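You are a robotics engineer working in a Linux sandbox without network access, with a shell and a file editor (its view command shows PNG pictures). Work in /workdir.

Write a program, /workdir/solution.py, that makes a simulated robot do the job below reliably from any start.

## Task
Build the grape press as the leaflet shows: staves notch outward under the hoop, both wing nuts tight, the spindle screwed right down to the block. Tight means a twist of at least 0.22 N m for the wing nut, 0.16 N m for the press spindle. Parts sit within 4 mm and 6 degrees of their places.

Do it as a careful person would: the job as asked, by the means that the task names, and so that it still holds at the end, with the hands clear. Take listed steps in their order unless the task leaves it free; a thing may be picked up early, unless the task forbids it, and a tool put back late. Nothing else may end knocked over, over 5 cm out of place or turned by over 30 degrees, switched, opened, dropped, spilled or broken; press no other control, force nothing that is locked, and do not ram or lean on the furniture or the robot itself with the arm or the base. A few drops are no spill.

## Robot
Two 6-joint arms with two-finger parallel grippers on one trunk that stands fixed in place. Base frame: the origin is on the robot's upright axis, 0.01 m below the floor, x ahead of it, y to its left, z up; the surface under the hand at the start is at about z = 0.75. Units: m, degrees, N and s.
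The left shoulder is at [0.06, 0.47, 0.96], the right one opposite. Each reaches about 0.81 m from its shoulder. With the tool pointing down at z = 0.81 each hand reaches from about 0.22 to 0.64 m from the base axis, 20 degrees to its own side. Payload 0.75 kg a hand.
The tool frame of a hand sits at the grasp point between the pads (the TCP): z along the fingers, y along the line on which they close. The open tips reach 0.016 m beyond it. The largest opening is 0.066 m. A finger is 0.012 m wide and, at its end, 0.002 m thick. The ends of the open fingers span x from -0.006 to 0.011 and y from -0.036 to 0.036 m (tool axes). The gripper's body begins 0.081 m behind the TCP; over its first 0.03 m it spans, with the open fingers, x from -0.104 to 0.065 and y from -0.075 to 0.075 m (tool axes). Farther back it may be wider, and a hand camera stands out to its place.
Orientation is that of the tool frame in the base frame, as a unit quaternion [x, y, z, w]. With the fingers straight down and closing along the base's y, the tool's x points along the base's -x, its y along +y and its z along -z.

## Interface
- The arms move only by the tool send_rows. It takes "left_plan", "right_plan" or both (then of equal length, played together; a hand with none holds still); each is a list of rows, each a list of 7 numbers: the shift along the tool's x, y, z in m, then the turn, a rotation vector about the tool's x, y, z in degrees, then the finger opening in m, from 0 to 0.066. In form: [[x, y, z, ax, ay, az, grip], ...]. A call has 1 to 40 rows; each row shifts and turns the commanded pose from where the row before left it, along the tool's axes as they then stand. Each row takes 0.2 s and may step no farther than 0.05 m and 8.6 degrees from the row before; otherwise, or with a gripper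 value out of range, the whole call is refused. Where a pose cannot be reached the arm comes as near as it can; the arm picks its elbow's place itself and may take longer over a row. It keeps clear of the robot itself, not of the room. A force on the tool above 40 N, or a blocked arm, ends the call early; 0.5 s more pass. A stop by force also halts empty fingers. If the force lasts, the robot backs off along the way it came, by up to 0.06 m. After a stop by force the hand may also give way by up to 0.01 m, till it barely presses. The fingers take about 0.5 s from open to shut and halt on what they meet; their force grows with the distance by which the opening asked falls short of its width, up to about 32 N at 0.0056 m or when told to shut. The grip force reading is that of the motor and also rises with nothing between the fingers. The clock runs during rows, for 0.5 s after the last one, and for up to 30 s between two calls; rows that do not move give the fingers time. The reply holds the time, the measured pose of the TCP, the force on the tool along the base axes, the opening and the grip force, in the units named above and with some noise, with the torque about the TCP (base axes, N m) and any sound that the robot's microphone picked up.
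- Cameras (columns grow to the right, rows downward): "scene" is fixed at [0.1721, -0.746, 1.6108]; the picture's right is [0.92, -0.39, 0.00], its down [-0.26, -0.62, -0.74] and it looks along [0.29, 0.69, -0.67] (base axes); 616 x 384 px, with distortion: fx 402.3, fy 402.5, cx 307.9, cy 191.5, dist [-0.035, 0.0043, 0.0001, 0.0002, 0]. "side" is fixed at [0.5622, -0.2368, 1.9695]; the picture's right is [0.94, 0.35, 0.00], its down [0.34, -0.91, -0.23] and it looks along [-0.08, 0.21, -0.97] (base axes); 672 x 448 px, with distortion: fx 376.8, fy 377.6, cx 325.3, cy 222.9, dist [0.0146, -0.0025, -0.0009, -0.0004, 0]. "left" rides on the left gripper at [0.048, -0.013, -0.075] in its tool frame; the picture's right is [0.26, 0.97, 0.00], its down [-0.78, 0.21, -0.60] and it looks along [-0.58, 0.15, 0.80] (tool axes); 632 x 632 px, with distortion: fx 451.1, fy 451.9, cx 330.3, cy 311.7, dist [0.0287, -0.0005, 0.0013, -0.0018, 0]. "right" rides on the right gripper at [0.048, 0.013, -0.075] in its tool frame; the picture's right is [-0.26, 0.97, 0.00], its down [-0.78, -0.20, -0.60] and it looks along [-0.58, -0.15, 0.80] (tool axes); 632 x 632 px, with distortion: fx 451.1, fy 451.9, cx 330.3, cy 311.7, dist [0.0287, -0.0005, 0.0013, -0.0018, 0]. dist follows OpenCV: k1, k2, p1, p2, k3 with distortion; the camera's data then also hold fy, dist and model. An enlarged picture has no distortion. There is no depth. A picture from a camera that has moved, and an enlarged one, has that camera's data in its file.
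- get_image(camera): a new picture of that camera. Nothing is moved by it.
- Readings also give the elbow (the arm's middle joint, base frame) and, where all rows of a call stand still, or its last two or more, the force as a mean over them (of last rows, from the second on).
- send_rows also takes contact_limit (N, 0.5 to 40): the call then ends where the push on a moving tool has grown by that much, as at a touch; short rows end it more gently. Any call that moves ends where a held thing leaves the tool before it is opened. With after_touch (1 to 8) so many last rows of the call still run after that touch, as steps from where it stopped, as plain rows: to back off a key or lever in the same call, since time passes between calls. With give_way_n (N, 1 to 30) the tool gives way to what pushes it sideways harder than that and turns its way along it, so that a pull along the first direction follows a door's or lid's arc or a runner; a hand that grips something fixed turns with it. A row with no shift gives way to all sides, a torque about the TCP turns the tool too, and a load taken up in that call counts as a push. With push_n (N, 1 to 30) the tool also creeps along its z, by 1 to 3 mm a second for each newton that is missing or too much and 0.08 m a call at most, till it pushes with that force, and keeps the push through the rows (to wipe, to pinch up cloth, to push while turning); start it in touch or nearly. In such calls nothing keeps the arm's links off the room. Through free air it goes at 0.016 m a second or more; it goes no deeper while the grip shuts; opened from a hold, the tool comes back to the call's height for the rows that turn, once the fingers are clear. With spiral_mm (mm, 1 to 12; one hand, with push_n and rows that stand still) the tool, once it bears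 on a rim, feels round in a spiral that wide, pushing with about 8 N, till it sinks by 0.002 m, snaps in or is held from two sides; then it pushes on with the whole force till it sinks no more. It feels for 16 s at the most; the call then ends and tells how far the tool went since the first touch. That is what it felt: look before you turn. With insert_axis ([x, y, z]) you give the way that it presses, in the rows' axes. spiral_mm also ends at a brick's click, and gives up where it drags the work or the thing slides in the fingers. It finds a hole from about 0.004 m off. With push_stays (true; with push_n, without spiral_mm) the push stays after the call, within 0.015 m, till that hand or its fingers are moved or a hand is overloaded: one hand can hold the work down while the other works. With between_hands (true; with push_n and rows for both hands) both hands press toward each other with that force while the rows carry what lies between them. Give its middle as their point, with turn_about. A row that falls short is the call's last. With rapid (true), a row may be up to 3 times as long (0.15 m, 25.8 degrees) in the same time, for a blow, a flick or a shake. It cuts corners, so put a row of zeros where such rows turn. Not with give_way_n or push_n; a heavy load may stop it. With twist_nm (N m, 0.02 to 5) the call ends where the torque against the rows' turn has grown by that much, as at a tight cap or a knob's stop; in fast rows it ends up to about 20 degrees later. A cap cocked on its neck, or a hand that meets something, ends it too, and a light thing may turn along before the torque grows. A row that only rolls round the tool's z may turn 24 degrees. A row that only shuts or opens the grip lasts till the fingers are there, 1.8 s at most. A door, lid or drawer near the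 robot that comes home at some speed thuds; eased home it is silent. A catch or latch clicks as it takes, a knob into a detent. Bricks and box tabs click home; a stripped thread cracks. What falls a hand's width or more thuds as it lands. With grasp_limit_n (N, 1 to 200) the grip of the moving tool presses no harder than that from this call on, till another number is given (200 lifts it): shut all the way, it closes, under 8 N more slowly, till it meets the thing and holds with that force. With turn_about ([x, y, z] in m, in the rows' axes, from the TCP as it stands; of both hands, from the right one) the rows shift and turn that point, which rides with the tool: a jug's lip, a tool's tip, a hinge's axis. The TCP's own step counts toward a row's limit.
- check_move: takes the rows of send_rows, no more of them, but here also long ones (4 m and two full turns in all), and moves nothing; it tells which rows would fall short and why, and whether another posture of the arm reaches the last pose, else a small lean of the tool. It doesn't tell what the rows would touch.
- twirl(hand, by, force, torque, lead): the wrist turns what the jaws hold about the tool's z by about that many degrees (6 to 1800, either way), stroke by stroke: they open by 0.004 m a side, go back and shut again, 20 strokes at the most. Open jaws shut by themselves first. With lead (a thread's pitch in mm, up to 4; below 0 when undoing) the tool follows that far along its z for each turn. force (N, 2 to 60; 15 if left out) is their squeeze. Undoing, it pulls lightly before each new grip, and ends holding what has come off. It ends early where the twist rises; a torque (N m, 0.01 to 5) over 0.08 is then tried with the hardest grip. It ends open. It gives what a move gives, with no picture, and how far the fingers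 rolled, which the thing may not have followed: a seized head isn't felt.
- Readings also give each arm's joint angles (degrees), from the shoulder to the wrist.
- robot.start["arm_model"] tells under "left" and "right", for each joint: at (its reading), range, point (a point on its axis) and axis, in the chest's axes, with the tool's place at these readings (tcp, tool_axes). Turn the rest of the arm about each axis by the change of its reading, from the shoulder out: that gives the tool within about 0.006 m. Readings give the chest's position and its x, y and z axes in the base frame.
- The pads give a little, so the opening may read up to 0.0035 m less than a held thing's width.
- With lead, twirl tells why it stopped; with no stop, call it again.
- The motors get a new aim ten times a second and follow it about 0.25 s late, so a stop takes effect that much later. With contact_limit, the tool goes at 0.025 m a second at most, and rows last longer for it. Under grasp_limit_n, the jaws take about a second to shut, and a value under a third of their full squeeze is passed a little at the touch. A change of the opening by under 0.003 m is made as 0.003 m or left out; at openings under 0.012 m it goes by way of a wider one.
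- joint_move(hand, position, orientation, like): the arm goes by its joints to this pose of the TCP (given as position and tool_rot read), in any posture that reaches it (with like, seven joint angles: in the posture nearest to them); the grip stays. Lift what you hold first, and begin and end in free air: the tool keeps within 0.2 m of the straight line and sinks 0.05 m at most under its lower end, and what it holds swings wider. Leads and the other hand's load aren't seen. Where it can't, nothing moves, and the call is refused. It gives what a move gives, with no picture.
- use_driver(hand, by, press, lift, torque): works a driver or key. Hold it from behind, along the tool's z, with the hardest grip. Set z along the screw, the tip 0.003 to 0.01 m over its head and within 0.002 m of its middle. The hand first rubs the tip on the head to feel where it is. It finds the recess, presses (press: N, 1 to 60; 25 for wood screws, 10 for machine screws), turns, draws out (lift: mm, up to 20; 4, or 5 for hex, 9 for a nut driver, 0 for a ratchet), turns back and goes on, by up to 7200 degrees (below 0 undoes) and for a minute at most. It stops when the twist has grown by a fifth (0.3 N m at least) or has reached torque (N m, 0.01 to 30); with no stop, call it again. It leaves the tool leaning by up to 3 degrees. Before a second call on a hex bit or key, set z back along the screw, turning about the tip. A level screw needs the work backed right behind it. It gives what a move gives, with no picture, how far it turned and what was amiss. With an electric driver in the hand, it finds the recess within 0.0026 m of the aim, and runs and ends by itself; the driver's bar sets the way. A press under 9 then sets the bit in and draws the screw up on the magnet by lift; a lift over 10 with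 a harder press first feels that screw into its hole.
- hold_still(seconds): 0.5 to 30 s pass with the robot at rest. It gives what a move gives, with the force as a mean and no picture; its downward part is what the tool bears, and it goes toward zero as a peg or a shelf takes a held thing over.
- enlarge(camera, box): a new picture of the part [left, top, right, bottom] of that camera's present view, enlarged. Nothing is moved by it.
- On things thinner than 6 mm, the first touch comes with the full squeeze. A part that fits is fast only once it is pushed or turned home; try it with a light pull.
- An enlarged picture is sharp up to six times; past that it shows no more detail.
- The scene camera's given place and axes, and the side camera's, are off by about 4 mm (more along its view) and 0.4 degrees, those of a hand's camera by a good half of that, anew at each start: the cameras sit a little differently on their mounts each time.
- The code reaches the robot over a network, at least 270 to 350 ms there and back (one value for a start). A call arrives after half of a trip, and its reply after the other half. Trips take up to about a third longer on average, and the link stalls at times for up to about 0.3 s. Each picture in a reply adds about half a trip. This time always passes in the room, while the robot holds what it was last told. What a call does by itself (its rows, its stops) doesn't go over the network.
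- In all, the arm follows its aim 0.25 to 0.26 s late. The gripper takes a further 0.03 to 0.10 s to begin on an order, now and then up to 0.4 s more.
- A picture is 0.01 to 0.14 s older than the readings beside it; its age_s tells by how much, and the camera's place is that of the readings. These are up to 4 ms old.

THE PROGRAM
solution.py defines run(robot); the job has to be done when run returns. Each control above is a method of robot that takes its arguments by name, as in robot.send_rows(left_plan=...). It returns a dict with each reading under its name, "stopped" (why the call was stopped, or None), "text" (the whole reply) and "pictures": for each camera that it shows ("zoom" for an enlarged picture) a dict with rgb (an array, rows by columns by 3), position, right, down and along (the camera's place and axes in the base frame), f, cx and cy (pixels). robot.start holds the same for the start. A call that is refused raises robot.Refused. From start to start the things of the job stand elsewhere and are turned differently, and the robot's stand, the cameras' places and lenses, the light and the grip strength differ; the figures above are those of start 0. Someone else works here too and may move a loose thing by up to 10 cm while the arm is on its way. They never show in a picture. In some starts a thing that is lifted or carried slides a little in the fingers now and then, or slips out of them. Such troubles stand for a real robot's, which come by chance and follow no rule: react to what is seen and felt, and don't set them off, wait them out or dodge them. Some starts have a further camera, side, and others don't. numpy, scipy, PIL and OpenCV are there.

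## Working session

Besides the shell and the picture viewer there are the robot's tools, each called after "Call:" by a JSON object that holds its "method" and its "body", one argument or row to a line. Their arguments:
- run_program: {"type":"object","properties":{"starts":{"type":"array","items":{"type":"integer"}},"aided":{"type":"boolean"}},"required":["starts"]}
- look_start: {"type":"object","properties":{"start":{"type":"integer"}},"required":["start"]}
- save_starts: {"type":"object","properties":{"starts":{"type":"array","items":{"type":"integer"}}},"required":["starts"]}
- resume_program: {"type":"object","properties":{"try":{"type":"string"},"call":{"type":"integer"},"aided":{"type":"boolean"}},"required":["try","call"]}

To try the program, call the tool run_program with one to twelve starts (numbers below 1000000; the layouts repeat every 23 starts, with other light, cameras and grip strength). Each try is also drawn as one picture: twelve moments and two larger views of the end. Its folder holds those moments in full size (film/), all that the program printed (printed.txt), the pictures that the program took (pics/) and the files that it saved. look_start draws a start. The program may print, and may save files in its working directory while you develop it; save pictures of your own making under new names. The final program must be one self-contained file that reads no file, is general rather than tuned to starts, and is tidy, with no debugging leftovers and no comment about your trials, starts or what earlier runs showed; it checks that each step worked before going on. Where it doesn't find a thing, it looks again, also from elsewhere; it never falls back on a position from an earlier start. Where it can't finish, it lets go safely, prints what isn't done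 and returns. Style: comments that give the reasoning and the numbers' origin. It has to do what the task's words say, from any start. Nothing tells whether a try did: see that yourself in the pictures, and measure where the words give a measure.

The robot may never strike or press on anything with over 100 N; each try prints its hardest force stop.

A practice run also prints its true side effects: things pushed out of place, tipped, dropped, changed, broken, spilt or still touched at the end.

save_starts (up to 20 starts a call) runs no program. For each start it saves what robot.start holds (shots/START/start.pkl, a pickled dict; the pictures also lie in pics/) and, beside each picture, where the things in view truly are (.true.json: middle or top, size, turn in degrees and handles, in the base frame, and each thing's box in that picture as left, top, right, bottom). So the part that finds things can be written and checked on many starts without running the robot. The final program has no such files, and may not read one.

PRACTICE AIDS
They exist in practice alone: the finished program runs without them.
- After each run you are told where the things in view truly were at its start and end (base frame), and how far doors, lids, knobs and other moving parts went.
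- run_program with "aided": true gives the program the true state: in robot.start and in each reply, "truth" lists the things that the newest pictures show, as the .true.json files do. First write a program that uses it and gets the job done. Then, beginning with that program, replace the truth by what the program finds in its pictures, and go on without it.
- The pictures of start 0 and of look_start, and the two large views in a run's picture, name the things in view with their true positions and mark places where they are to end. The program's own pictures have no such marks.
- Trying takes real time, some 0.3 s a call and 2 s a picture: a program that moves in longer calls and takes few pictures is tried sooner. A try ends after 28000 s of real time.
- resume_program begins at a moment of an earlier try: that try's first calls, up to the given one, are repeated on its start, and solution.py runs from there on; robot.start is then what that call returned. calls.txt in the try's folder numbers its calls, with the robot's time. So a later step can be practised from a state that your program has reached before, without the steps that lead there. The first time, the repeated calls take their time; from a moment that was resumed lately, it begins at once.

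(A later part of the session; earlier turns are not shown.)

View /workdir/runs/073_start316/film.png

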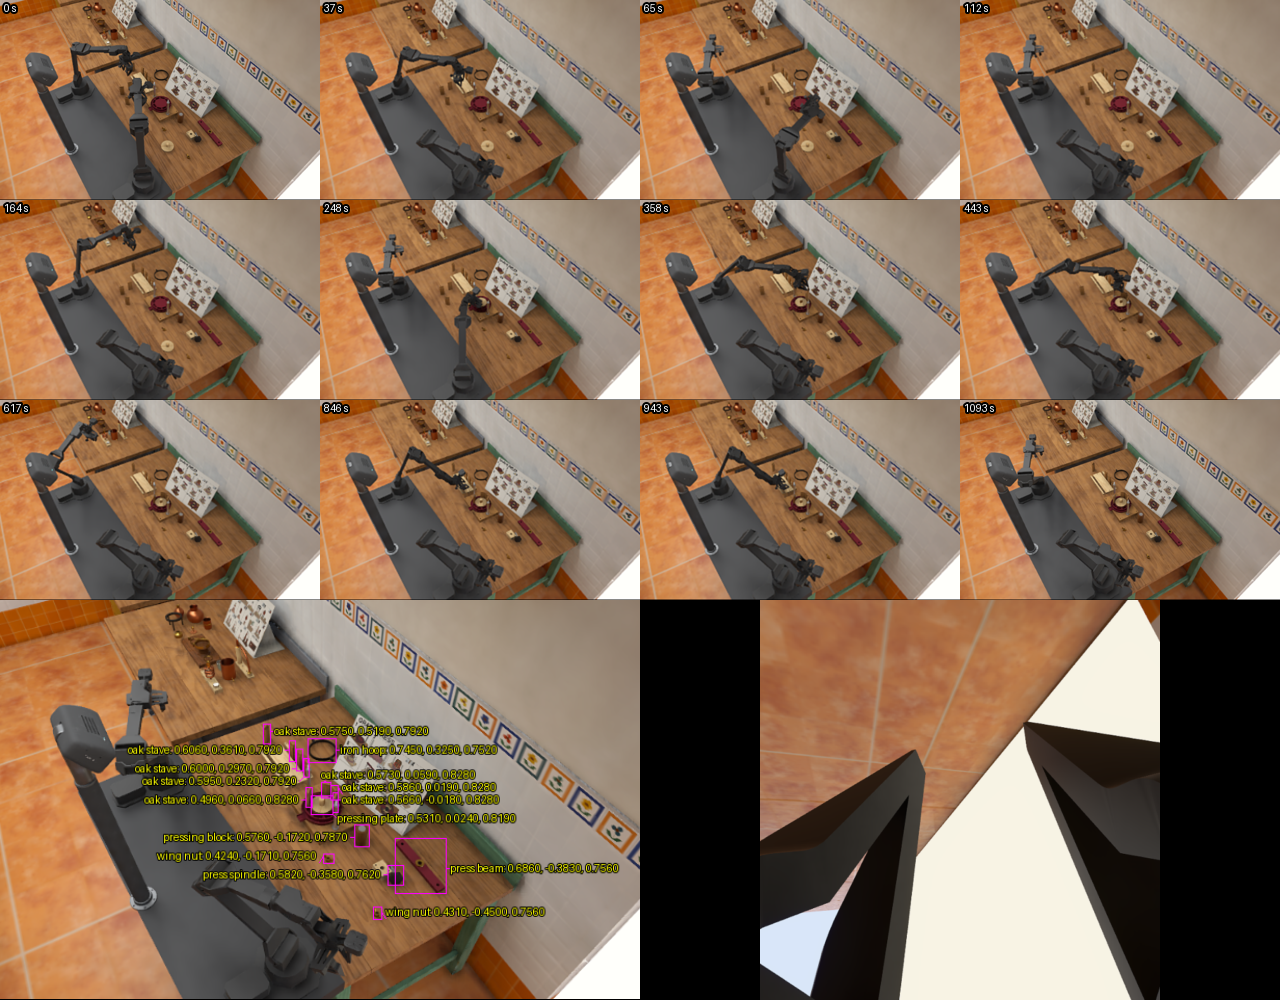

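View /workdir/runs/073_start319/film.png

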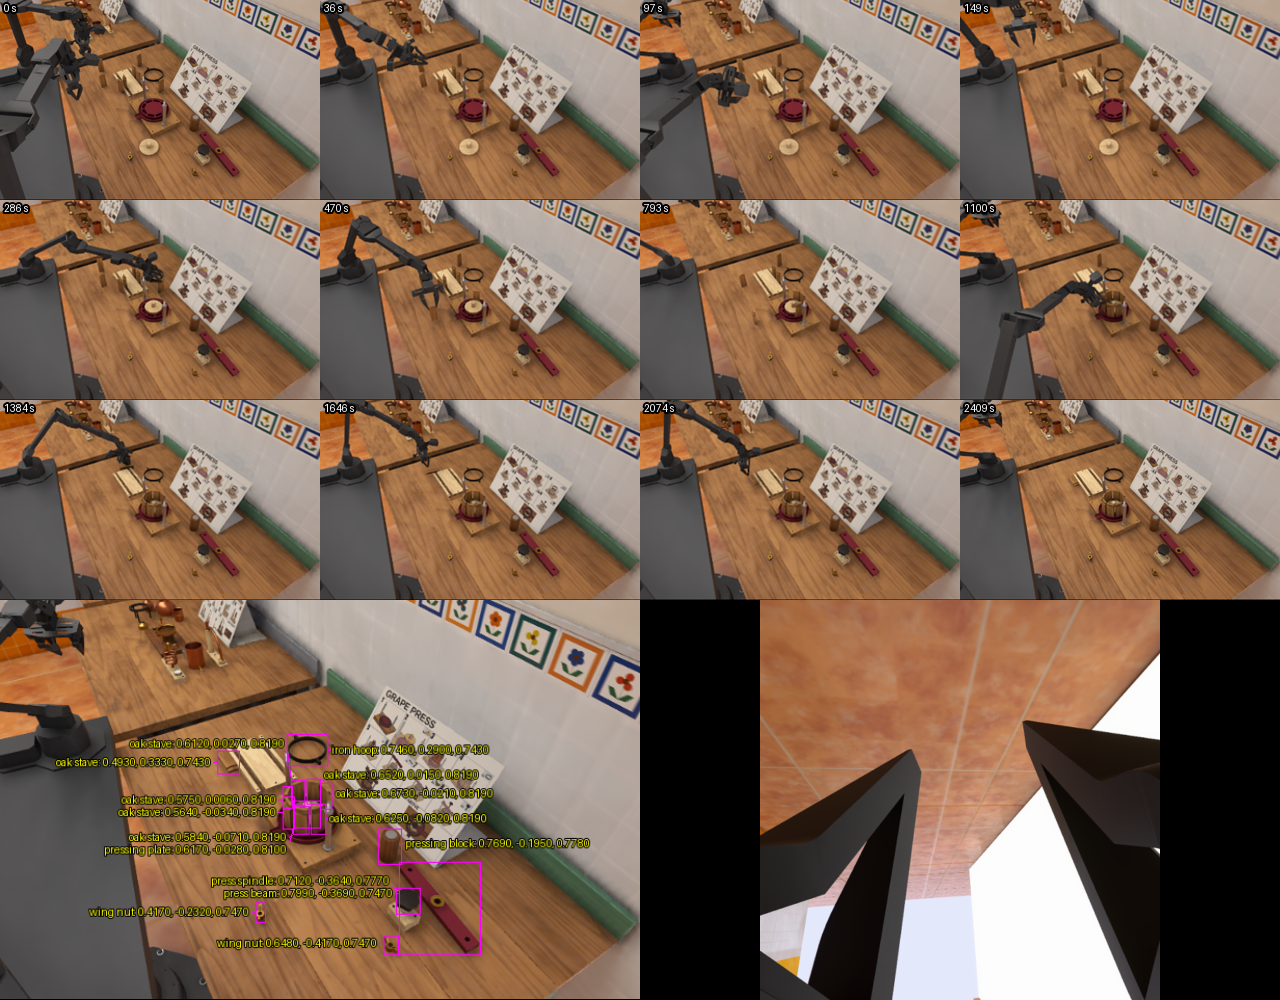

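```bash
cd /workdir; cat /tmp/m.py; ls runs/073_start316/pics | grep png | sed -n '170,215p' | tr '\n' ' '; wc -l src/*.py
```

```text
import sys
from PIL import Image, ImageDraw
run=sys.argv[1]; names=sys.argv[2:]
W=400; cols=4
ims=[Image.open(f'/workdir/runs/{run}/pics/{n}.png').convert('RGB') for n in names]
rows=(len(ims)+cols-1)//cols
o=Image.new('RGB',(W*cols,W*rows))
for i,(im,n) in enumerate(zip(ims,names)):
    im.thumbnail((W,W)); ImageDraw.Draw(im).text((3,3),n,fill='yellow'); o.paste(im,(i%cols*W,i//cols*W))
o.save('/tmp/m.png')
371_left.png 372_zoom.png 373_zoom.png 376_left.png 380_zoom.png 381_zoom.png 383_left.png 387_left.png 389_left.png 391_left.png 392_zoom.png 394_zoom.png 397_left.png 400_zoom.png 401_zoom.png 403_left.png 408_left.png 410_left.png 412_left.png 413_zoom.png 414_zoom.png 417_left.png 420_zoom.png 421_zoom.png 424_left.png 428_left.png 430_left.png 432_left.png 433_zoom.png 434_zoom.png 436_left.png 440_zoom.png 441_zoom.png 443_left.png 447_left.png 449_left.png 451_left.png 452_zoom.png 453_zoom.png 458_left.png 460_left.png 463_zoom.png 464_zoom.png 466_left.png 470_left.png 472_left.png    389 src/p1_shapes.py
   341 src/p2_vision.py
   325 src/p3_arm.py
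   420 src/p4_plan.py
   271 src/p5_find.py
   285 src/p6_job.py
   152 src/p7_screw.py
   114 src/p8_run.py
  2297 total
```

```bash
cd /workdir; cat src/p6*.py
```

```text
# ---------------------------------------------------------------------------------------------
# Taking and placing
# ---------------------------------------------------------------------------------------------

def misfit(kind, pose, seat):
    """How far a pose is from a seat: sideways, upward, in lean and in turn."""
    off = inv(seat) @ pose
    return np.array([norm((place_of(pose) - place_of(seat))[:2]), pose[2, 3] - seat[2, 3], lean(off),
                     abs(wrap(heading(off[:3, 0]), kind.period)) if kind.period else 0])


def shifted_over(pose, other):
    """A pose shifted sideways till it is straight over or under another."""
    return shift((place_of(other) - place_of(pose)) * [1, 1, 0]) @ pose


class Handler(Lookout):
    """Takes parts and puts them down."""

    def close_views(self, arm, thing):
        """The hand's picture and, for a thing at the press, the fixed cameras', all set true on the press base."""
        views, base = [arm.look()], self.scene.base
        if self.scene.at_press(thing):
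            views += self.enlarged(self.fixed, [thing.middle], 2.4 * thing.kind.mesh.radius + 40)
            for view in views:
                fit = refine([view], [base.body], self.middle, [1, 1, 1, 0.2, 0.2, 0.2],
                             self.scene.bodies(base, thing) + [thing.body])
                if fit.support > 0.45 and fit.count > 60:
                    if view is views[0]:
                        arm.sight(view, fit, self.middle)
                        arm.calibrate()
                    view.pose = inv(fit.move) @ view.pose
        return views

    def inspect(self, arm, thing, near):
        """Look at a thing from close by and correct its pose; also see that its neighbours are still there."""
        # Which way round a fallen thing lies shows only from some sides.
        views, wanted = [], 1 if len(thing.rests) == 1 else 3
        for tool in itertools.islice(self.scene.viewpoints(arm, thing.body, near), wanted + 1):
            self.go(arm, tool, WIDE_OPEN)
            views = (views + [arm.look()])[-wanted:]
            pose, fit = recognise(views, thing.kind, thing.pose, 12, self.scene.bodies(thing), thing.loose)
            if len(views) == wanted and fit.support > FAINT and fit.count > 25:
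                thing.pose = pose
                for other in self.vanished(views + self.enlarged(self.fixed, [thing.middle], 380), thing):
                    raise Lost(other)
                return
        arm.balks.append(near)
        raise Lost(thing)

    def check_place(self, views, thing, span, loose):
        """Correct the pose of a thing that is at most a few mm off."""
        fit = locate(views, [thing.body], shift(thing.middle), [span, span, 0, 0, 0, span],
                     [span / 2, span / 2, 0.7 * loose, 0.3 * loose, 0.3 * loose, span / 2], self.scene.bodies(thing))
        if fit.support < SEEN or fit.count < 25:
            raise Lost(thing)
        thing.pose = fit.move @ thing.pose

    def check_hold(self, arm):
        """See how a thing sits in the fingers now."""
        thing = arm.held
        thing.pose = arm.tool @ arm.in_hand
        views, others = self.close_views(arm, thing), self.scene.bodies()
        # It can slide between the pads, swing about the closing line, and spin where it is held by a round part.
        tips, freedom = arm.tool @ shift(TIP), np.array([1, 0.4, 1, 0.7, 2, 0.7])
        slid, arm.pinch = arm.gap < arm.pinch - 3, arm.gap  # so far that the fingers have a thinner part of it
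        fit = locate(views, [thing.body], tips, slid * np.array([10, 0, 28, 6, 30, 6]), (1 + 4 * slid) * freedom, others, 8)
        for enough, frame, span in ((1, tips, [8, 0, 8, 4, 20, 4]), (PLAIN, thing.pose, [2, 2, 2, 2, 2, 36]),
                                    (FAINT, tips, [15, 0, 15, 12, 50, 8])):
            if fit.support < enough:
                wide = locate(views, [thing.body], frame, span, 5 * freedom, others)
                fit = wide if wide.support > fit.support + 0.08 and merit(wide) > merit(fit) else fit
        thing.pose = fit.move @ thing.pose
        arm.in_hand = inv(arm.tool) @ thing.pose

    def lift(self, arm):
        """Lift a thing that has just been pinched, if need be after sliding it nearer; gives the tool pose before that."""
        thing, posture = arm.held, arm.joints
        for _ in range(8):  # far out, the joints' friction reads as 40 N and stops a call now and then
            slide = self.scene.way_in(arm)
            if not slide or arm.travel(slide):
                foot = arm.tool
                if arm.travel(way_up(arm, foot, place_of(arm.in_hand))[1:4]) or arm.tool[2, 3] > foot[2, 3] + RUNG:
                    return foot
                if arm.burden(arm.joints, thing.kind.kg) > LIFTABLE - 0.1:
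                    arm.travel(arm.solve(drawn_in(arm, [4, 8])))
        arm.balks.append(posture)
        thing.pose = arm.tool @ arm.in_hand
        self.release(arm, thing)
        raise Lost(thing)

    def take(self, thing, carry):
        """Pinch a thing and lift it a little."""
        arm, swivel = carry.arm, inv(thing.pose) @ carry.start
        grasp = swivel @ carry.grasp
        self.go(arm, raised(arm, thing.pose @ grasp, TIP, 32), straddle(thing, carry))
        for height, span, within in (27, 6, (2, 3, 2)), (0, 3, (2, 3, 2)), (0, 0, (1, 1, 1.5)):
            if arm.settle(raised(arm, thing.pose @ grasp, TIP, height), within=within) > 6:
                arm.balks.append(arm.solve(thing.pose @ grasp))
                raise Lost(thing)  # something is in the way that the scene doesn't have there
            if span:
                self.check_place([arm.look()], thing, span, thing.loose)
        arm.grip(0)
        if arm.gap > carry.width + 3:  # the fingertips have caught a wider part just below
            arm.grip(straddle(thing, carry))
            arm.settle(above(arm.tool, 1.7), within=(1, 0.5, 1.5))
            arm.grip(0)
        arm.held, arm.in_hand, arm.pinch = thing, inv(arm.tool) @ thing.pose @ swivel, arm.gap
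        pinched = arm.in_hand
        foot = self.lift(arm)
        self.check_hold(arm)
        if carry.width == LUG and lean(inv(pinched) @ arm.in_hand) > 12:  # the hoop's far side has stayed down
            self.scene.weak_grip, thing.pose = True, foot @ pinched
            arm.travel(arm.line(arm.tool, foot, 10))
            self.release(arm, thing)
            raise Lost(thing)

    def hover(self, arm, seat, height):
        """Take the held thing from afar to some height over a seat, and see how it is held there."""
        self.go(arm, raised(arm, seat @ inv(arm.in_hand), place_of(arm.in_hand), height + 10))
        self.bring(arm, seat, height, (2, 3, 2))
        self.check_hold(arm)

    def bring(self, arm, seat, height, within):
        """Take the held thing the last bit to some height over a seat; gives how far off it stays."""
        foot = place_of(arm.in_hand)
        return arm.settle(raised(arm, seat @ inv(arm.in_hand), foot, height), foot, within)

    def lower(self, arm, pose, beyond):
        """Take the held thing down to a pose and let the shoulder sink on by so much; gives how far it went on.

        Were the other joints to go on too, they would shove a thing that is held up sideways.
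        """
        path = arm.line(arm.tool, pose @ inv(arm.in_hand), 1.5)
        sink = np.degrees(beyond / norm((place_of(pose) - arm.shoulder)[:2]))
        arm.follow(np.concatenate([path, path[-1] + np.outer([0.5, 1], [0, sink, 0, 0, 0, 0])]))
        return pose[2, 3] - (arm.tool @ arm.in_hand)[2, 3]

    def put(self, arm, seat, depth):
        """Take the held thing into a seat whose last so many mm are a close fit. False if it won't go in."""
        heights = np.arange(depth + 14, depth + 110, 8)
        gaps = room(apply(shift(np.outer(heights, Z)) @ seat, arm.held.kind.dots), self.scene.others()).min(0)
        clear = heights[(gaps > 13).argmax()]  # from there down it may pass close by other things
        self.hover(arm, seat, clear)
        if clear > heights[0]:
            self.bring(arm, seat, clear - 3, (1.5, 3, 1.5))
            self.bring(arm, seat, heights[0] + 2, (2, 3, 2))
            self.check_hold(arm)
        self.bring(arm, seat, heights[0], (1.2, 2, 1.5))
        return self.peck(arm, seat, depth)

    def put_block(self, arm, seat, depth):
        """Put the block over the plate's peg. On the way down both drift with the hand, so they are then centred."""
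        return self.put(arm, shifted_over(seat, self.scene.pose_of(PLATE)), depth) and self.peck(arm, seat, 0)

    def peck(self, arm, seat, depth):
        """Lower the held thing into a seat from just above it. False if it won't go in.

        The arm lands within about 1 mm of its aim, which is more than some seats leave, so the thing
        pecks lightly at places round the aim till it sinks in.
        """
        thing = arm.held
        for attempt in range(14):
            aim = shift(apply(yaw(137.5 * attempt), 0.5 * np.sqrt(max(attempt - 2, 0)) * X)) @ seat
            if self.bring(arm, aim, depth + 2, (0.6, 1.2, 0.8)) > 6 and attempt > 1:
                break  # something is in the way
            if not depth or self.lower(arm, above(aim, depth - 1), 6) > 2.5:
                for beyond in (5, 14, 25):  # what rubs gets a firmer push, of up to 8 N
                    if self.lower(arm, seat, beyond) > -1.8:
                        break
                self.check_hold(arm)
                # The hand may hide how deep it is. If it keeps stopping short, it is let go and looked at then.
                allowed = [3 if depth else 1.3, 2.5, 5, 5] if attempt < 3 else [4, max(depth - 3, 3), 7, 6]
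                if (misfit(thing.kind, thing.pose, seat) < allowed)[:3 if thing.kind is SPINDLE else 4].all():
                    return True
            self.bring(arm, seat, depth + 5, (2, 3, 2))
            self.check_hold(arm)
        arm.balks.append(arm.solve(seat @ inv(arm.in_hand)))
        return False

    def release(self, arm, thing, most=STRADDLE):
        """Take the push off, open by as much as the neighbours allow, and rise."""
        arm.held = None
        arm.follow([arm.joints])
        openings = np.minimum(arm.gap + 1.5 + np.arange(LET_GO, most + 1, 2), WIDE_OPEN)  # the pads give by 1.5 mm
        hands = np.array([apply(arm.tool, arm.hand(opening)) for opening in openings])
        gaps = room(hands, self.scene.others(thing)).min(0)
        arm.grip(openings[np.cumprod(gaps > min(gaps[0], 7) - 0.5).sum() - 1])
        arm.travel(way_up(arm, arm.tool)[1:4])

    def set_down(self, arm, spot):
        """Leave the held thing on the table."""
        thing = arm.held
        for _ in range(3):
            self.hover(arm, spot, 16)
            self.bring(arm, spot, 5, (3, 2, 1))
            self.lower(arm, spot, 6)
            self.check_hold(arm)
            if lean(thing.pose @ inv(spot)) < 5:  # a stave topples from 8 degrees on
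                break
        self.release(arm, thing)
        thing.pose = shifted_over(spot, thing.pose)

    def put_aside(self, arm):
        """Take the held thing to the handiest free spot; if none can be reached, leave it on what is below."""
        scene, thing = self.scene, arm.held
        for like in None, thing.pose, aimed(ORIGIN, 0, 30) @ arm.in_hand:  # resting, as it leans, or as suits the hand
            if carry := scene.plan(thing, scene.spots(thing, like)):
                return self.set_down(arm, carry.target)
        moves, _ = Relief(scene.table, scene.bodies()).drop(thing.kind, thing.pose, np.eye(4)[None])
        self.lower(arm, moves[0] @ thing.pose, 6)
        self.leave(arm)

    def shove(self, thing):
        """Push a thing to where a hand can take it. It may veer, so it then counts as lost."""
        arm = self.arms[int(thing.middle[1] < 0)]
        self.inspect(arm, thing, ALOFT)
        arm, opening, tools, target = self.scene.plan_shove(thing)
        self.go(arm, raised(arm, tools[0], TIP, 32), opening)
        for tool in raised(arm, tools[0], TIP, 25), *tools:
            if arm.settle(tool, within=(3, 1.5, 3)) > 8:
                break
        arm.travel(way_up(arm, arm.tool)[1:4])
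        thing.pose = target
        raise Lost(thing)

    def make_way(self, thing, goal):
        """No hand can take a thing to a goal: move a neighbour of either off if that helps, or else the thing itself."""
        scene = self.scene
        stuck = Thing(thing.kind, goal) if scene.can_take(thing) else thing
        apart = {other: norm(other.middle - stuck.middle) - other.kind.mesh.radius for other in scene.others(thing)
                 if other.kind.pinches and (other.seat is None or other.kind is thing.kind is STAVE)}
        near = [other for other in sorted(apart, key=apart.get) if apart[other] < 90 and scene.can_take(other)]
        if near and scene.can_take(stuck, *near):
            other = next((other for other in near if scene.can_take(stuck, other)), near[0])
            carry = scene.plan(other, scene.spots(other))
            self.inspect(carry.arm, other, carry.arm.solve(carry.start @ carry.grasp))
            other.seat = None
            self.take(other, carry)
            self.put_aside(carry.arm)
        else:
            self.shove(thing)

    def next_carry(self, things, goals, goal_costs):
        """Of some things the one that is cheapest to bring to a goal, and its next carry if there is any."""
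        chosen, best, limit = things[0], None, np.inf
        for regrasps, thing in itertools.product(range(3), things):
            if regrasps * REGRASP_COST < limit and (carry := self.scene.plan(thing, goals, goal_costs, limit, regrasps)):
                chosen, best, limit = thing, carry, carry.cost
        return chosen, best

    def fetch(self, kind, goals, goal_costs):
        """Get a loose thing of a kind into a hand, held so that it can go to one of the goals. Gives that carry."""
        for _ in range(7):
            # One that has fallen at the press goes first: it is in the others' way, or they would wall it in.
            things = self.scene.unseated(kind)
            things = [thing for thing in things if self.scene.at_press(thing, 60)] or things
            thing, carry = self.next_carry(things, goals, goal_costs)
            if carry:
                self.inspect(carry.arm, thing, carry.arm.solve(carry.start @ carry.grasp))
                _, carry = self.next_carry([thing], goals, goal_costs)
            if not carry:
                self.make_way(thing, goals[np.argmin(goal_costs)])
                continue
            self.take(thing, carry)
            _, onward = self.next_carry([thing], goals, goal_costs)
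            if not onward:
                self.put_aside(carry.arm)
            elif onward.final:
                return onward
            else:
                self.set_down(carry.arm, onward.target)
        raise Trouble(f'no grasp brings the {kind.name} to its place')

    def leave(self, arm, fall=0):
        """Let go of a thing so high above its seat, and see how it sits then."""
        thing = arm.held
        self.release(arm, thing)
        thing.pose = above(thing.pose, -fall)
        pose, fit = recognise(self.close_views(arm, thing), thing.kind, thing.pose, 4, self.scene.bodies(thing), 5)
        if fit.support < SEEN:
            raise Lost(thing)
        thing.pose = pose
```

```bash
cd /workdir; python3 /tmp/m.py 073_start316 424_left 428_left 430_left 432_left 433_zoom 434_zoom 436_left 440_zoom 441_zoom 451_left 458_left 460_left; cat src/p8_run.py; cat src/p5_find.py
```

```text
# ---------------------------------------------------------------------------------------------
# The job
# ---------------------------------------------------------------------------------------------

def sits(thing, seat):
    """The task allows 4 mm and 6 degrees. The staves leave the plate less; threads may be part way down."""
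    aside, up, leaning, turned = misfit(thing.kind, thing.pose, seat)
    return (aside < (1.7 if thing.kind is PLATE else 3.3) and -(16 if thing.kind in THREADS else 3.3) < up < 3.3
            and max(leaning, turned) < 5.2)


class Builder(Turner):
    """Goes through the leaflet's steps."""

    def install(self, kind, seats, depth, seat_costs=0):
        """Get a thing of a kind into one of the seats, which are so deep, whatever gets moved or slips."""
        insert = {BLOCK: self.put_block, NUT: self.start_nut}.get(kind, self.put)
        for _ in range(12):
            try:
                for thing, seat in itertools.product(self.scene.unseated(kind), seats):
                    if sits(thing, seat):
                        if kind in THREADS:
                            thing.pose = level(seat, thing.pose[2, 3])
                            self.screw_down(thing)
                        thing.seat = seat
                        return
                # Held by its wall, the hoop has to slide the last bit by itself: the inner finger meets the staves.
                fall = 8 * (kind is HOOP and self.scene.weak_grip)
                carry = self.fetch(kind, above(seats, fall), seat_costs)
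                arm = carry.arm
                thing = arm.held
                if not insert(arm, carry.target, depth - fall):
                    self.put_aside(arm)
                elif kind in THREADS:  # it is looked at before each stroke
                    self.release(arm, thing, WIDE_OPEN)
                else:
                    self.leave(arm, fall)
                    if not sits(thing, above(carry.target, -fall)):
                        raise Lost(thing)  # the hand may hide too much of it to tell
            except Lost as lost:
                self.find_again(lost.thing, seats if lost.thing.kind is kind else [])
            except Blocked:
                self.clear_hands()
                self.take_stock(fallen=True)
        raise Trouble(f'the {kind.name} does not go into its place')

    def upright(self, place, step):
        """Upright poses at a place in the press, so many degrees apart."""
        return self.scene.base.pose @ shift(place) @ yaw(np.arange(0, 360, step))

    def look_around(self):
        self.find_base()
        for arm in self.arms:
            self.calibrate(arm)
        self.take_stock()

    def lay_plate(self):
        self.install(PLATE, self.upright(TRAY_TOP * Z, 15), 0)

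    def stand_staves(self):
        pockets = self.upright(POCKET_FLOOR * Z, 45) @ shift(STAVE_RADIUS * X)
        costs = self.scene.pocket_costs(pockets)
        for _ in range(14):  # one that is in may have to make way for another
            seats = [thing.seat for thing in self.scene.things if thing.kind is STAVE and thing.seat is not None]
            filled = sum(1 << k for k, pocket in enumerate(pockets) if any(np.allclose(pocket, seat) for seat in seats))
            if filled == 255:
                return
            self.install(STAVE, pockets, TRAY_TOP - POCKET_FLOOR, costs[filled])
        raise Trouble("the staves keep getting in each other's way")

    def slip_on_hoop(self):
        self.install(HOOP, self.upright((POCKET_FLOOR + STAVE_STEP) * Z, 180), STAVE_HIGH - STAVE_STEP)

    def stand_block(self):
        self.install(BLOCK, self.upright((TRAY_TOP + PLATE_THICK) * Z, 15), PLATE_HIGH - PLATE_THICK)

    def lay_beam(self):
        self.install(BEAM, self.upright(COLLAR_TOP * Z, 180), STUD_TOP - COLLAR_TOP)

    def screw_on_nuts(self):
        for side in (-1, 1):
            self.install(NUT, self.upright([0, side * POST_Y, STUD_TOP - NUT_LEAD_IN], 10), NUT_LEAD_IN)

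    def screw_in_spindle(self):
        seats = self.upright((COLLAR_TOP + BOSS_TOP - SPINDLE_LEAD_IN) * Z, 10)
        self.install(SPINDLE, shifted_over(seats, self.scene.pose_of(BEAM)), SPINDLE_LEAD_IN)

    def clear_hands(self):
        for arm in self.arms:
            if arm.held:
                self.put_aside(arm)
            self.park(arm)


def run(robot):
    builder = Builder(robot)
    steps = [('finding the parts', builder.look_around), ('the plate', builder.lay_plate),
             ('the staves', builder.stand_staves), ('the hoop', builder.slip_on_hoop),
             ('the block', builder.stand_block), ('the beam', builder.lay_beam),
             ('the wing nuts', builder.screw_on_nuts), ('the spindle', builder.screw_in_spindle)]
    for number, (_, step) in enumerate(steps):
        try:
            step()
        except (Trouble, robot.Refused) as trouble:
            print(f'Stopped: {trouble}. Not done: {", ".join(name for name, _ in steps[number:])}.')
            break
    else:
        print('The press is built.')
    try:
        builder.clear_hands()
    except (Trouble, robot.Refused) as trouble:
        print(f'The hands are not clear: {trouble}.')


# ---------------------------------------------------------------------------------------------
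# Finding the press, calibrating the arms on it, and finding the parts
# ---------------------------------------------------------------------------------------------

SEEN, FAINT, PLAIN = 0.33, 0.42, 0.58  # supports: of a thing where it is expected, and of one found anew
LOPSIDED = 0.05  # by about this much, a true fit's support is less in its weakest direction
# Pictures of these places, with y counted from the press, cover what the arms can reach of the table.
PATCHES = [(x, side * y, 0) for side in (-1, 1) for x, y in ((300, 160), (500, 210), (700, 210),
                                                             (700, 450), (500, 450), (300, 450))]


def level(pose, height):
    return shift([*place_of(pose)[:2], height]) @ yaw(heading(pose[:3, 0]))


class Lookout:
    """Builds the scene from pictures and keeps it up to date."""

    def __init__(self, robot):
        self.robot = robot
        self.arms = [Arm(robot, name) for name in ('left', 'right')]
        self.fixed = [name for name in ('side', 'scene') if name in robot.start['pictures']]
        self.fixes = {name: np.eye(4) for name in self.fixed}  # from a fixed camera's given pose to its true one
        self.scene = None

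    def go(self, arm, tool, opening=None):
        """Take an arm to a tool pose, with the other one out of the way."""
        self.park(*(other for other in self.arms if other is not arm))
        self.drive(arm, tool, opening)

    def drive(self, arm, tool, opening=None):
        for _ in range(6):  # near a straight elbow, the joints' friction alone can stop a call
            if arm.travel(self.scene.route(arm, tool), opening):
                return
        arm.balks.append(arm.solve(tool))
        raise Blocked(f'the {arm.name} arm keeps being stopped ({arm.stopped})')

    def park(self, *arms):
        for arm in arms:
            if abs(arm.joints - PARKED).max() > 8:
                self.drive(arm, arm.frames(ALOFT)[5])
                arm.jump(PARKED)

    def fixed_view(self, camera, picture):
        view = View(picture)
        view.pose = self.fixes[camera] @ view.pose
        view.blockers += self.arms[0].bodies() + self.arms[1].bodies()
        return view

    def picture(self, camera):
        return self.fixed_view(camera, self.robot.get_image(camera=camera)['pictures'][camera])

    def enlarged(self, cameras, points, width):
        """Fixed cameras' pictures of patches so wide round those of some points that they have in view."""
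        views = []
        for camera, point in itertools.product(cameras, points):
            whole = self.fixed_view(camera, self.robot.start['pictures'][camera])
            centre = whole.project(point)
            if (abs(centre - whole.size / 2) < whole.size / 2).all():
                share = np.clip(width * whole.f / norm(point - place_of(whole.pose)) / whole.size.min(), 1 / 6, 1)
                half = share * whole.size / 2
                centre = np.clip(centre, half, whole.size - half)
                reply = self.robot.enlarge(camera=camera, box=np.int32(np.r_[centre - half, centre + half]).tolist())
                views.append(self.fixed_view(camera, reply['pictures']['zoom']))
        return views

    def find_base(self):
        """Find the press base with the fixed cameras. Failing that, a hand's camera tells them where to look."""
        for arm in self.arms:
            arm.travel(sweep([arm.joints, ALOFT], arm))
            arm.jump(PARKED)
        # It stands before the robot, on a table at about 0.75 m, spout towards it.
        guesses = shift([(540, y, 745) for y in (0, -200, 200, -400, 400)])
        self.scene = Scene(self.arms, Thing(BASE, guesses[0]))
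        hand_views = (self.survey([point], 0, ()) for point in place_of(guesses))
        for views in itertools.chain([list(map(self.picture, self.fixed))], hand_views):
            pose, _ = likeliest(views, BASE, guesses, [200, 110, 0, 0, 0, 25], [200, 200, 8, 1, 1, 25], tries=6)
            self.park(*self.arms)
            pose, fit = likeliest(self.enlarged(self.fixed, [apply(pose, 80 * Z)], 420), BASE, [level(pose, 745)],
                                  [60, 60, 0, 0, 0, 8], [60, 60, 8, 0.2, 0.2, 8], tries=6)
            if fit.support > FAINT:
                break
        else:
            raise Trouble('not found: press base')
        self.scene = Scene(self.arms, Thing(BASE, level(pose, np.clip(pose[2, 3], 720, 770))))
        self.middle = self.scene.base.pose @ shift(80 * Z)
        for camera in self.fixed:
            fit = locate(self.enlarged([camera], [place_of(self.middle)], 330), [self.scene.base.body], self.middle,
                         [20, 20, 0, 0, 0, 3], [15, 15, 15, 0.6, 0.6, 2])
            self.fixes[camera] = inv(fit.move)

    def calibrate(self, arm):
        """Look at the press base from postures as unlike each other as can be had high above the table."""
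        base = self.scene.base
        point = apply(base.pose, TRAY_TOP * Z)
        nearest = max(270, norm(point - arm.shoulder) - 480)
        ways = heading(point - arm.shoulder) + np.arange(-50, 51, 25)
        away, way, tilt, roll = grid(nearest + np.array([0, 80, 160]), ways, [15, 25, 40, 55], [0, -70, 70, 150])
        tools = gazing(arm, point, away, way, tilt)
        sight = point - place_of(tools @ arm.mount)
        tools = turn(sight * (roll / away)[:, None], point) @ tools
        joints = arm.solve(tools)
        dots = apply(inv(base.pose) @ tools, arm.hand(WIDE_OPEN))
        # 50 mm over the studs and short of the leaflet: the uncalibrated hand may be 25 mm off.
        joints = joints[(strain(joints) < 1) & (dots[..., 2].min(1) > STUD_TOP + 50) & (dots[..., 0].max(1) < 90)]
        chosen = [joints[abs(joints[:, [3, 5]]).sum(1).argmin()]]
        while len(chosen) < 9:
            unlike = norm((joints[:, None] - chosen) * [3, 2, 1.5, 1, 1.5, 0.6], axis=2).min(1)
            chosen.append(joints[unlike.argmax()])
        views = []
        while chosen:
            joints = chosen.pop(abs(np.array(chosen) - arm.joints).max(1).argmin())
            self.go(arm, arm.frames(joints)[5], WIDE_OPEN if len(chosen) % 2 else 50)
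            views.append(arm.look())
            span = np.array([0, 0, 25, 10, 10, 9]) * (1 if len(arm.sightings) < 4 else 0.4)
            fit = locate(views[-1:], [base.body], views[-1].pose, span, [30, 30, 30, 9, 9, 9], tries=5)
            fit = refine(views[-1:], [base.body], self.middle, [50] * 6, move=fit.move, reaches=(2,))
            if fit.support > 0.45:
                arm.sight(views[-1], fit, self.middle)
                arm.calibrate()
        if len(arm.sightings) < 5 or np.median(arm.calibrate()) > 4:
            raise Trouble(f'the {arm.name} arm could not be calibrated on the press base')
        return views

    def overlook(self, arm, point, aside):
        """A hand's picture of the table round a point, from above all that stands on it and so far to the left."""
        way = heading(point - arm.shoulder)
        away, ways, tilt = grid([400, 460, 520, 600], way + np.arange(-160, 161, 20), np.arange(-50, 51, 5))
        tools = gazing(arm, point, away, ways, tilt)
        joints, wanted = arm.solve(tools), point + apply(yaw(way), [-200, aside, 400])
        cost = strain(joints) + (norm(place_of(tools @ arm.mount) - wanted, axis=1) / 80) ** 2
        cost += abs(joints - arm.joints).max(1) / 60
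        low = apply(tools, arm.hand(WIDE_OPEN))[..., 2].min(1) < self.scene.table + LEAFLET_HIGH + AMPLE
        self.go(arm, tools[np.where(low, np.inf, cost).argmin()], WIDE_OPEN)
        return arm.look()

    def survey(self, points, aside, cameras):
        """Pictures of points on the table from fixed cameras and from the nearer hand."""
        self.park(*self.arms)
        return self.enlarged(cameras, points, 380) + [
            self.overlook(self.arms[int(point[1] < 0)], point, aside * (-1) ** k) for k, point in enumerate(points)]

    def set_true(self, views):
        """Correct the poses of cameras on the things that are known already."""
        for view in views:
            fit = refine([view], self.scene.bodies(), self.middle, [2, 2, 2, 0.3, 0.3, 0.3], reaches=(6, 4, 3))
            if fit.support > FAINT and fit.count > 60:
                view.pose = inv(fit.move) @ view.pose

    def find_leaflet(self, views):
        base = self.scene.base
        guesses = base.pose @ shift([(x, y, 0) for x in (150, 230) for y in range(-160, 161, 80)])  # behind the press
        pose, fit = likeliest(views, LEAFLET, guesses, [40, 40, 0, 0, 0, 10], [50, 50, 1, 0.1, 0.1, 10], [base.body], 2)
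        if fit.support > SEEN:
            self.scene.things.append(Thing(LEAFLET, pose))

    def slot_hunches(self, views):
        """Poses in which a stave may have toppled along a slot of the rack, where its edges pass for the rack's."""
        for rack, side, angle in itertools.product(self.scene.unseated(RACK), (-1, 1), range(-90, 91, 30)):
            slot = rack.pose @ shift(side * RACK_SLOT * X)
            guess = slot @ grounded(STAVE.mesh, turn(angle * X))
            yield locate(views, [(STAVE.mesh, guess)], slot, [0, 130, 0, 12, 0, 0], [2, 100, 5, 15, 5, 2],
                         self.scene.bodies()).move @ guess

    def find(self, kind, rests, views, centres, needed, relief=None):
        """Add the missing things of a kind to the scene, as far as the views give them the support needed.

        relief: what a fallen thing may lie on. Its tint is no help then: lit from above, a stave's is the table's.
        """
        scene, bare = self.scene, (centres[:, None] + apply(yaw(np.arange(0, 360, 20)), 50 * X)).reshape(-1, 3)
        while missing := scene.missing(kind):
            # The rack stays in, since staves are seen against it.
            known = [thing.body for thing in scene.things if (kind, thing.kind) != (STAVE, RACK)]
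            for view in views:
                if relief:
                    view.rule_out_edges(scene.bodies())
                else:
                    view.rule_out_faces(known, kind.tint, bare)
            poses = [*itertools.islice(hunches(views, kind, rests, centres, relief), 10 + 2 * missing),
                     *(self.slot_hunches(views) if relief and kind is STAVE else ())]
            seen = [recognise(clearest(views, kind, pose, scene.bodies()), kind, pose, 7, scene.bodies(), 20 if relief else 1)
                    for pose in poses]
            for pose, fit in sorted(seen, key=lambda pair: -pair[1].support - pair[1].weakest):
                # Only the best of a round may be faint: the rest is clearer once that is accounted for.
                # A short outline is more easily matched by chance.
                support = (fit.weakest + LOPSIDED if relief else fit.support) - max(62 - fit.count, 0) / 70
                clear = support > (needed if scene.missing(kind) == missing else PLAIN)
                gaps = room(apply(pose, np.vstack([kind.dots, kind.mesh.middle]))[:, None], scene.things).min(0)
                if scene.missing(kind) and clear and gaps.min() > -5 and gaps[-1] > 2:
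                    scene.things.append(Thing(kind, pose))
            if scene.missing(kind) == missing:
                break

    def vanished(self, views, *left_out):
        """The loose things that the views should show, but don't."""
        for thing in self.scene.others(*left_out):
            if thing.kind.pinches and thing.seat is None:
                others, support = self.scene.bodies(thing), 1
                for view in clearest(views, thing.kind, thing.pose, others)[::-1]:
                    # Far from the press, a camera may misplace it by up to 8 mm.
                    fit = locate([view], [thing.body], shift(thing.middle), [8, 8, 0, 0, 0, 0], [5, 5, 3, 1, 1, 3], others, 1)
                    if fit.count > 40 and (support := fit.support) > 0.3:
                        break
                if support <= 0.3:
                    yield thing

    def search(self, views, centres, fallen):
        """Search squares of the table for all that the scene lacks; True once nothing is missing.

        fallen: things may also lie on their sides, on other things or propped against them.
        """
        scene = self.scene
        for thing in list(self.vanished(views)):
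            scene.things.remove(thing)
            centres = np.vstack([centres, [*thing.middle[:2], scene.table]])
        if scene.missing(LEAFLET):
            self.find_leaflet(views)
        for needed in (PLAIN, FAINT):
            self.set_true(views)
            for kind in STOCK:
                self.find(kind, kind.rests[:2 if kind in (BLOCK, SPINDLE) else 1], views, centres, needed)
        for kind in filter(scene.missing, STOCK if fallen else ()):
            for view, leaflet in itertools.product(views, scene.unseated(LEAFLET)):  # its drawings would mislead
                view.blot(apply(leaflet.pose, LEAFLET.mesh.corners), 1)
            for rests, needed in (kind.rests, PLAIN), ([*kind.rests, *kind.slants], FAINT):
                self.find(kind, rests, views, centres, needed, Relief(scene.table, scene.bodies()))
        return not any(scene.missing(kind) for kind in (LEAFLET, *STOCK))

    def take_stock(self, fallen=False):
        """Search the whole table, from other sides each time, till everything is found."""
        scene, views = self.scene, []
        origin = np.array([0, scene.base.pose[1, 3], scene.table])
        squares = origin + [(x, y, 0) for x in range(260, 830, SQUARE) for y in range(-585, 600, SQUARE)]
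        for aside in (80, -160, 240):
            views += self.survey(origin + PATCHES, aside, () if views else self.fixed)
            if self.search(views, squares, fallen):
                return
            fallen = True
        raise Trouble('not found: ' + ', '.join(kind.name for kind in (LEAFLET, *STOCK) if scene.missing(kind)))

    def find_askew(self, kind, poses, views):
        """Look for a thing at the press that stands as in one of the poses, or leans or is jammed there."""
        scene, spin, found = self.scene, kind.period / 2 if kind in (NUT, SPINDLE) else 10, {}
        self.set_true(views)
        for view in views:
            view.rule_out_edges(scene.bodies())
        spans = [3, 3, 3, 2, 2, spin], [14, 14, 16, 16, 16, spin], [8, 8, 18, 34, 34, spin]
        for span, guess in itertools.product(spans, poses):
            pose, fit = likeliest(views, kind, [guess], span, span, scene.bodies(), 12)
            thing = Thing(kind, pose)
            known = any(other.kind is kind and norm(other.middle - thing.middle) < 25 for other in scene.things)
            if fit.weakest > FAINT - LOPSIDED and fit.count > 60 and not known:
                found[thing] = merit(fit)
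        if found:
            scene.things.append(max(found, key=found.get))

    def find_again(self, thing, seats):
        """Find a lost thing: in a seat that it was on its way to, round about, or anywhere on the table."""
        scene = self.scene
        scene.things.remove(thing)
        near, at_press = np.r_[thing.middle[:2], scene.table], scene.at_press(thing)
        points = near + 100 * at_press * Z + np.outer([0, -40, 40], X)
        views = self.survey(points[:1], 0, self.fixed) + self.survey(points[1:], 200, ())
        if at_press:
            one_a_place = {tuple(place_of(seat).round()): seat for seat in seats}
            self.find_askew(thing.kind, [*one_a_place.values(), thing.pose], views)
        squares = near + [(x, y, 0) for x in (-SQUARE, 0, SQUARE) for y in (-SQUARE, 0, SQUARE)]
        if scene.missing(thing.kind) and not self.search(views, squares, True):
            self.take_stock(fallen=True)
```

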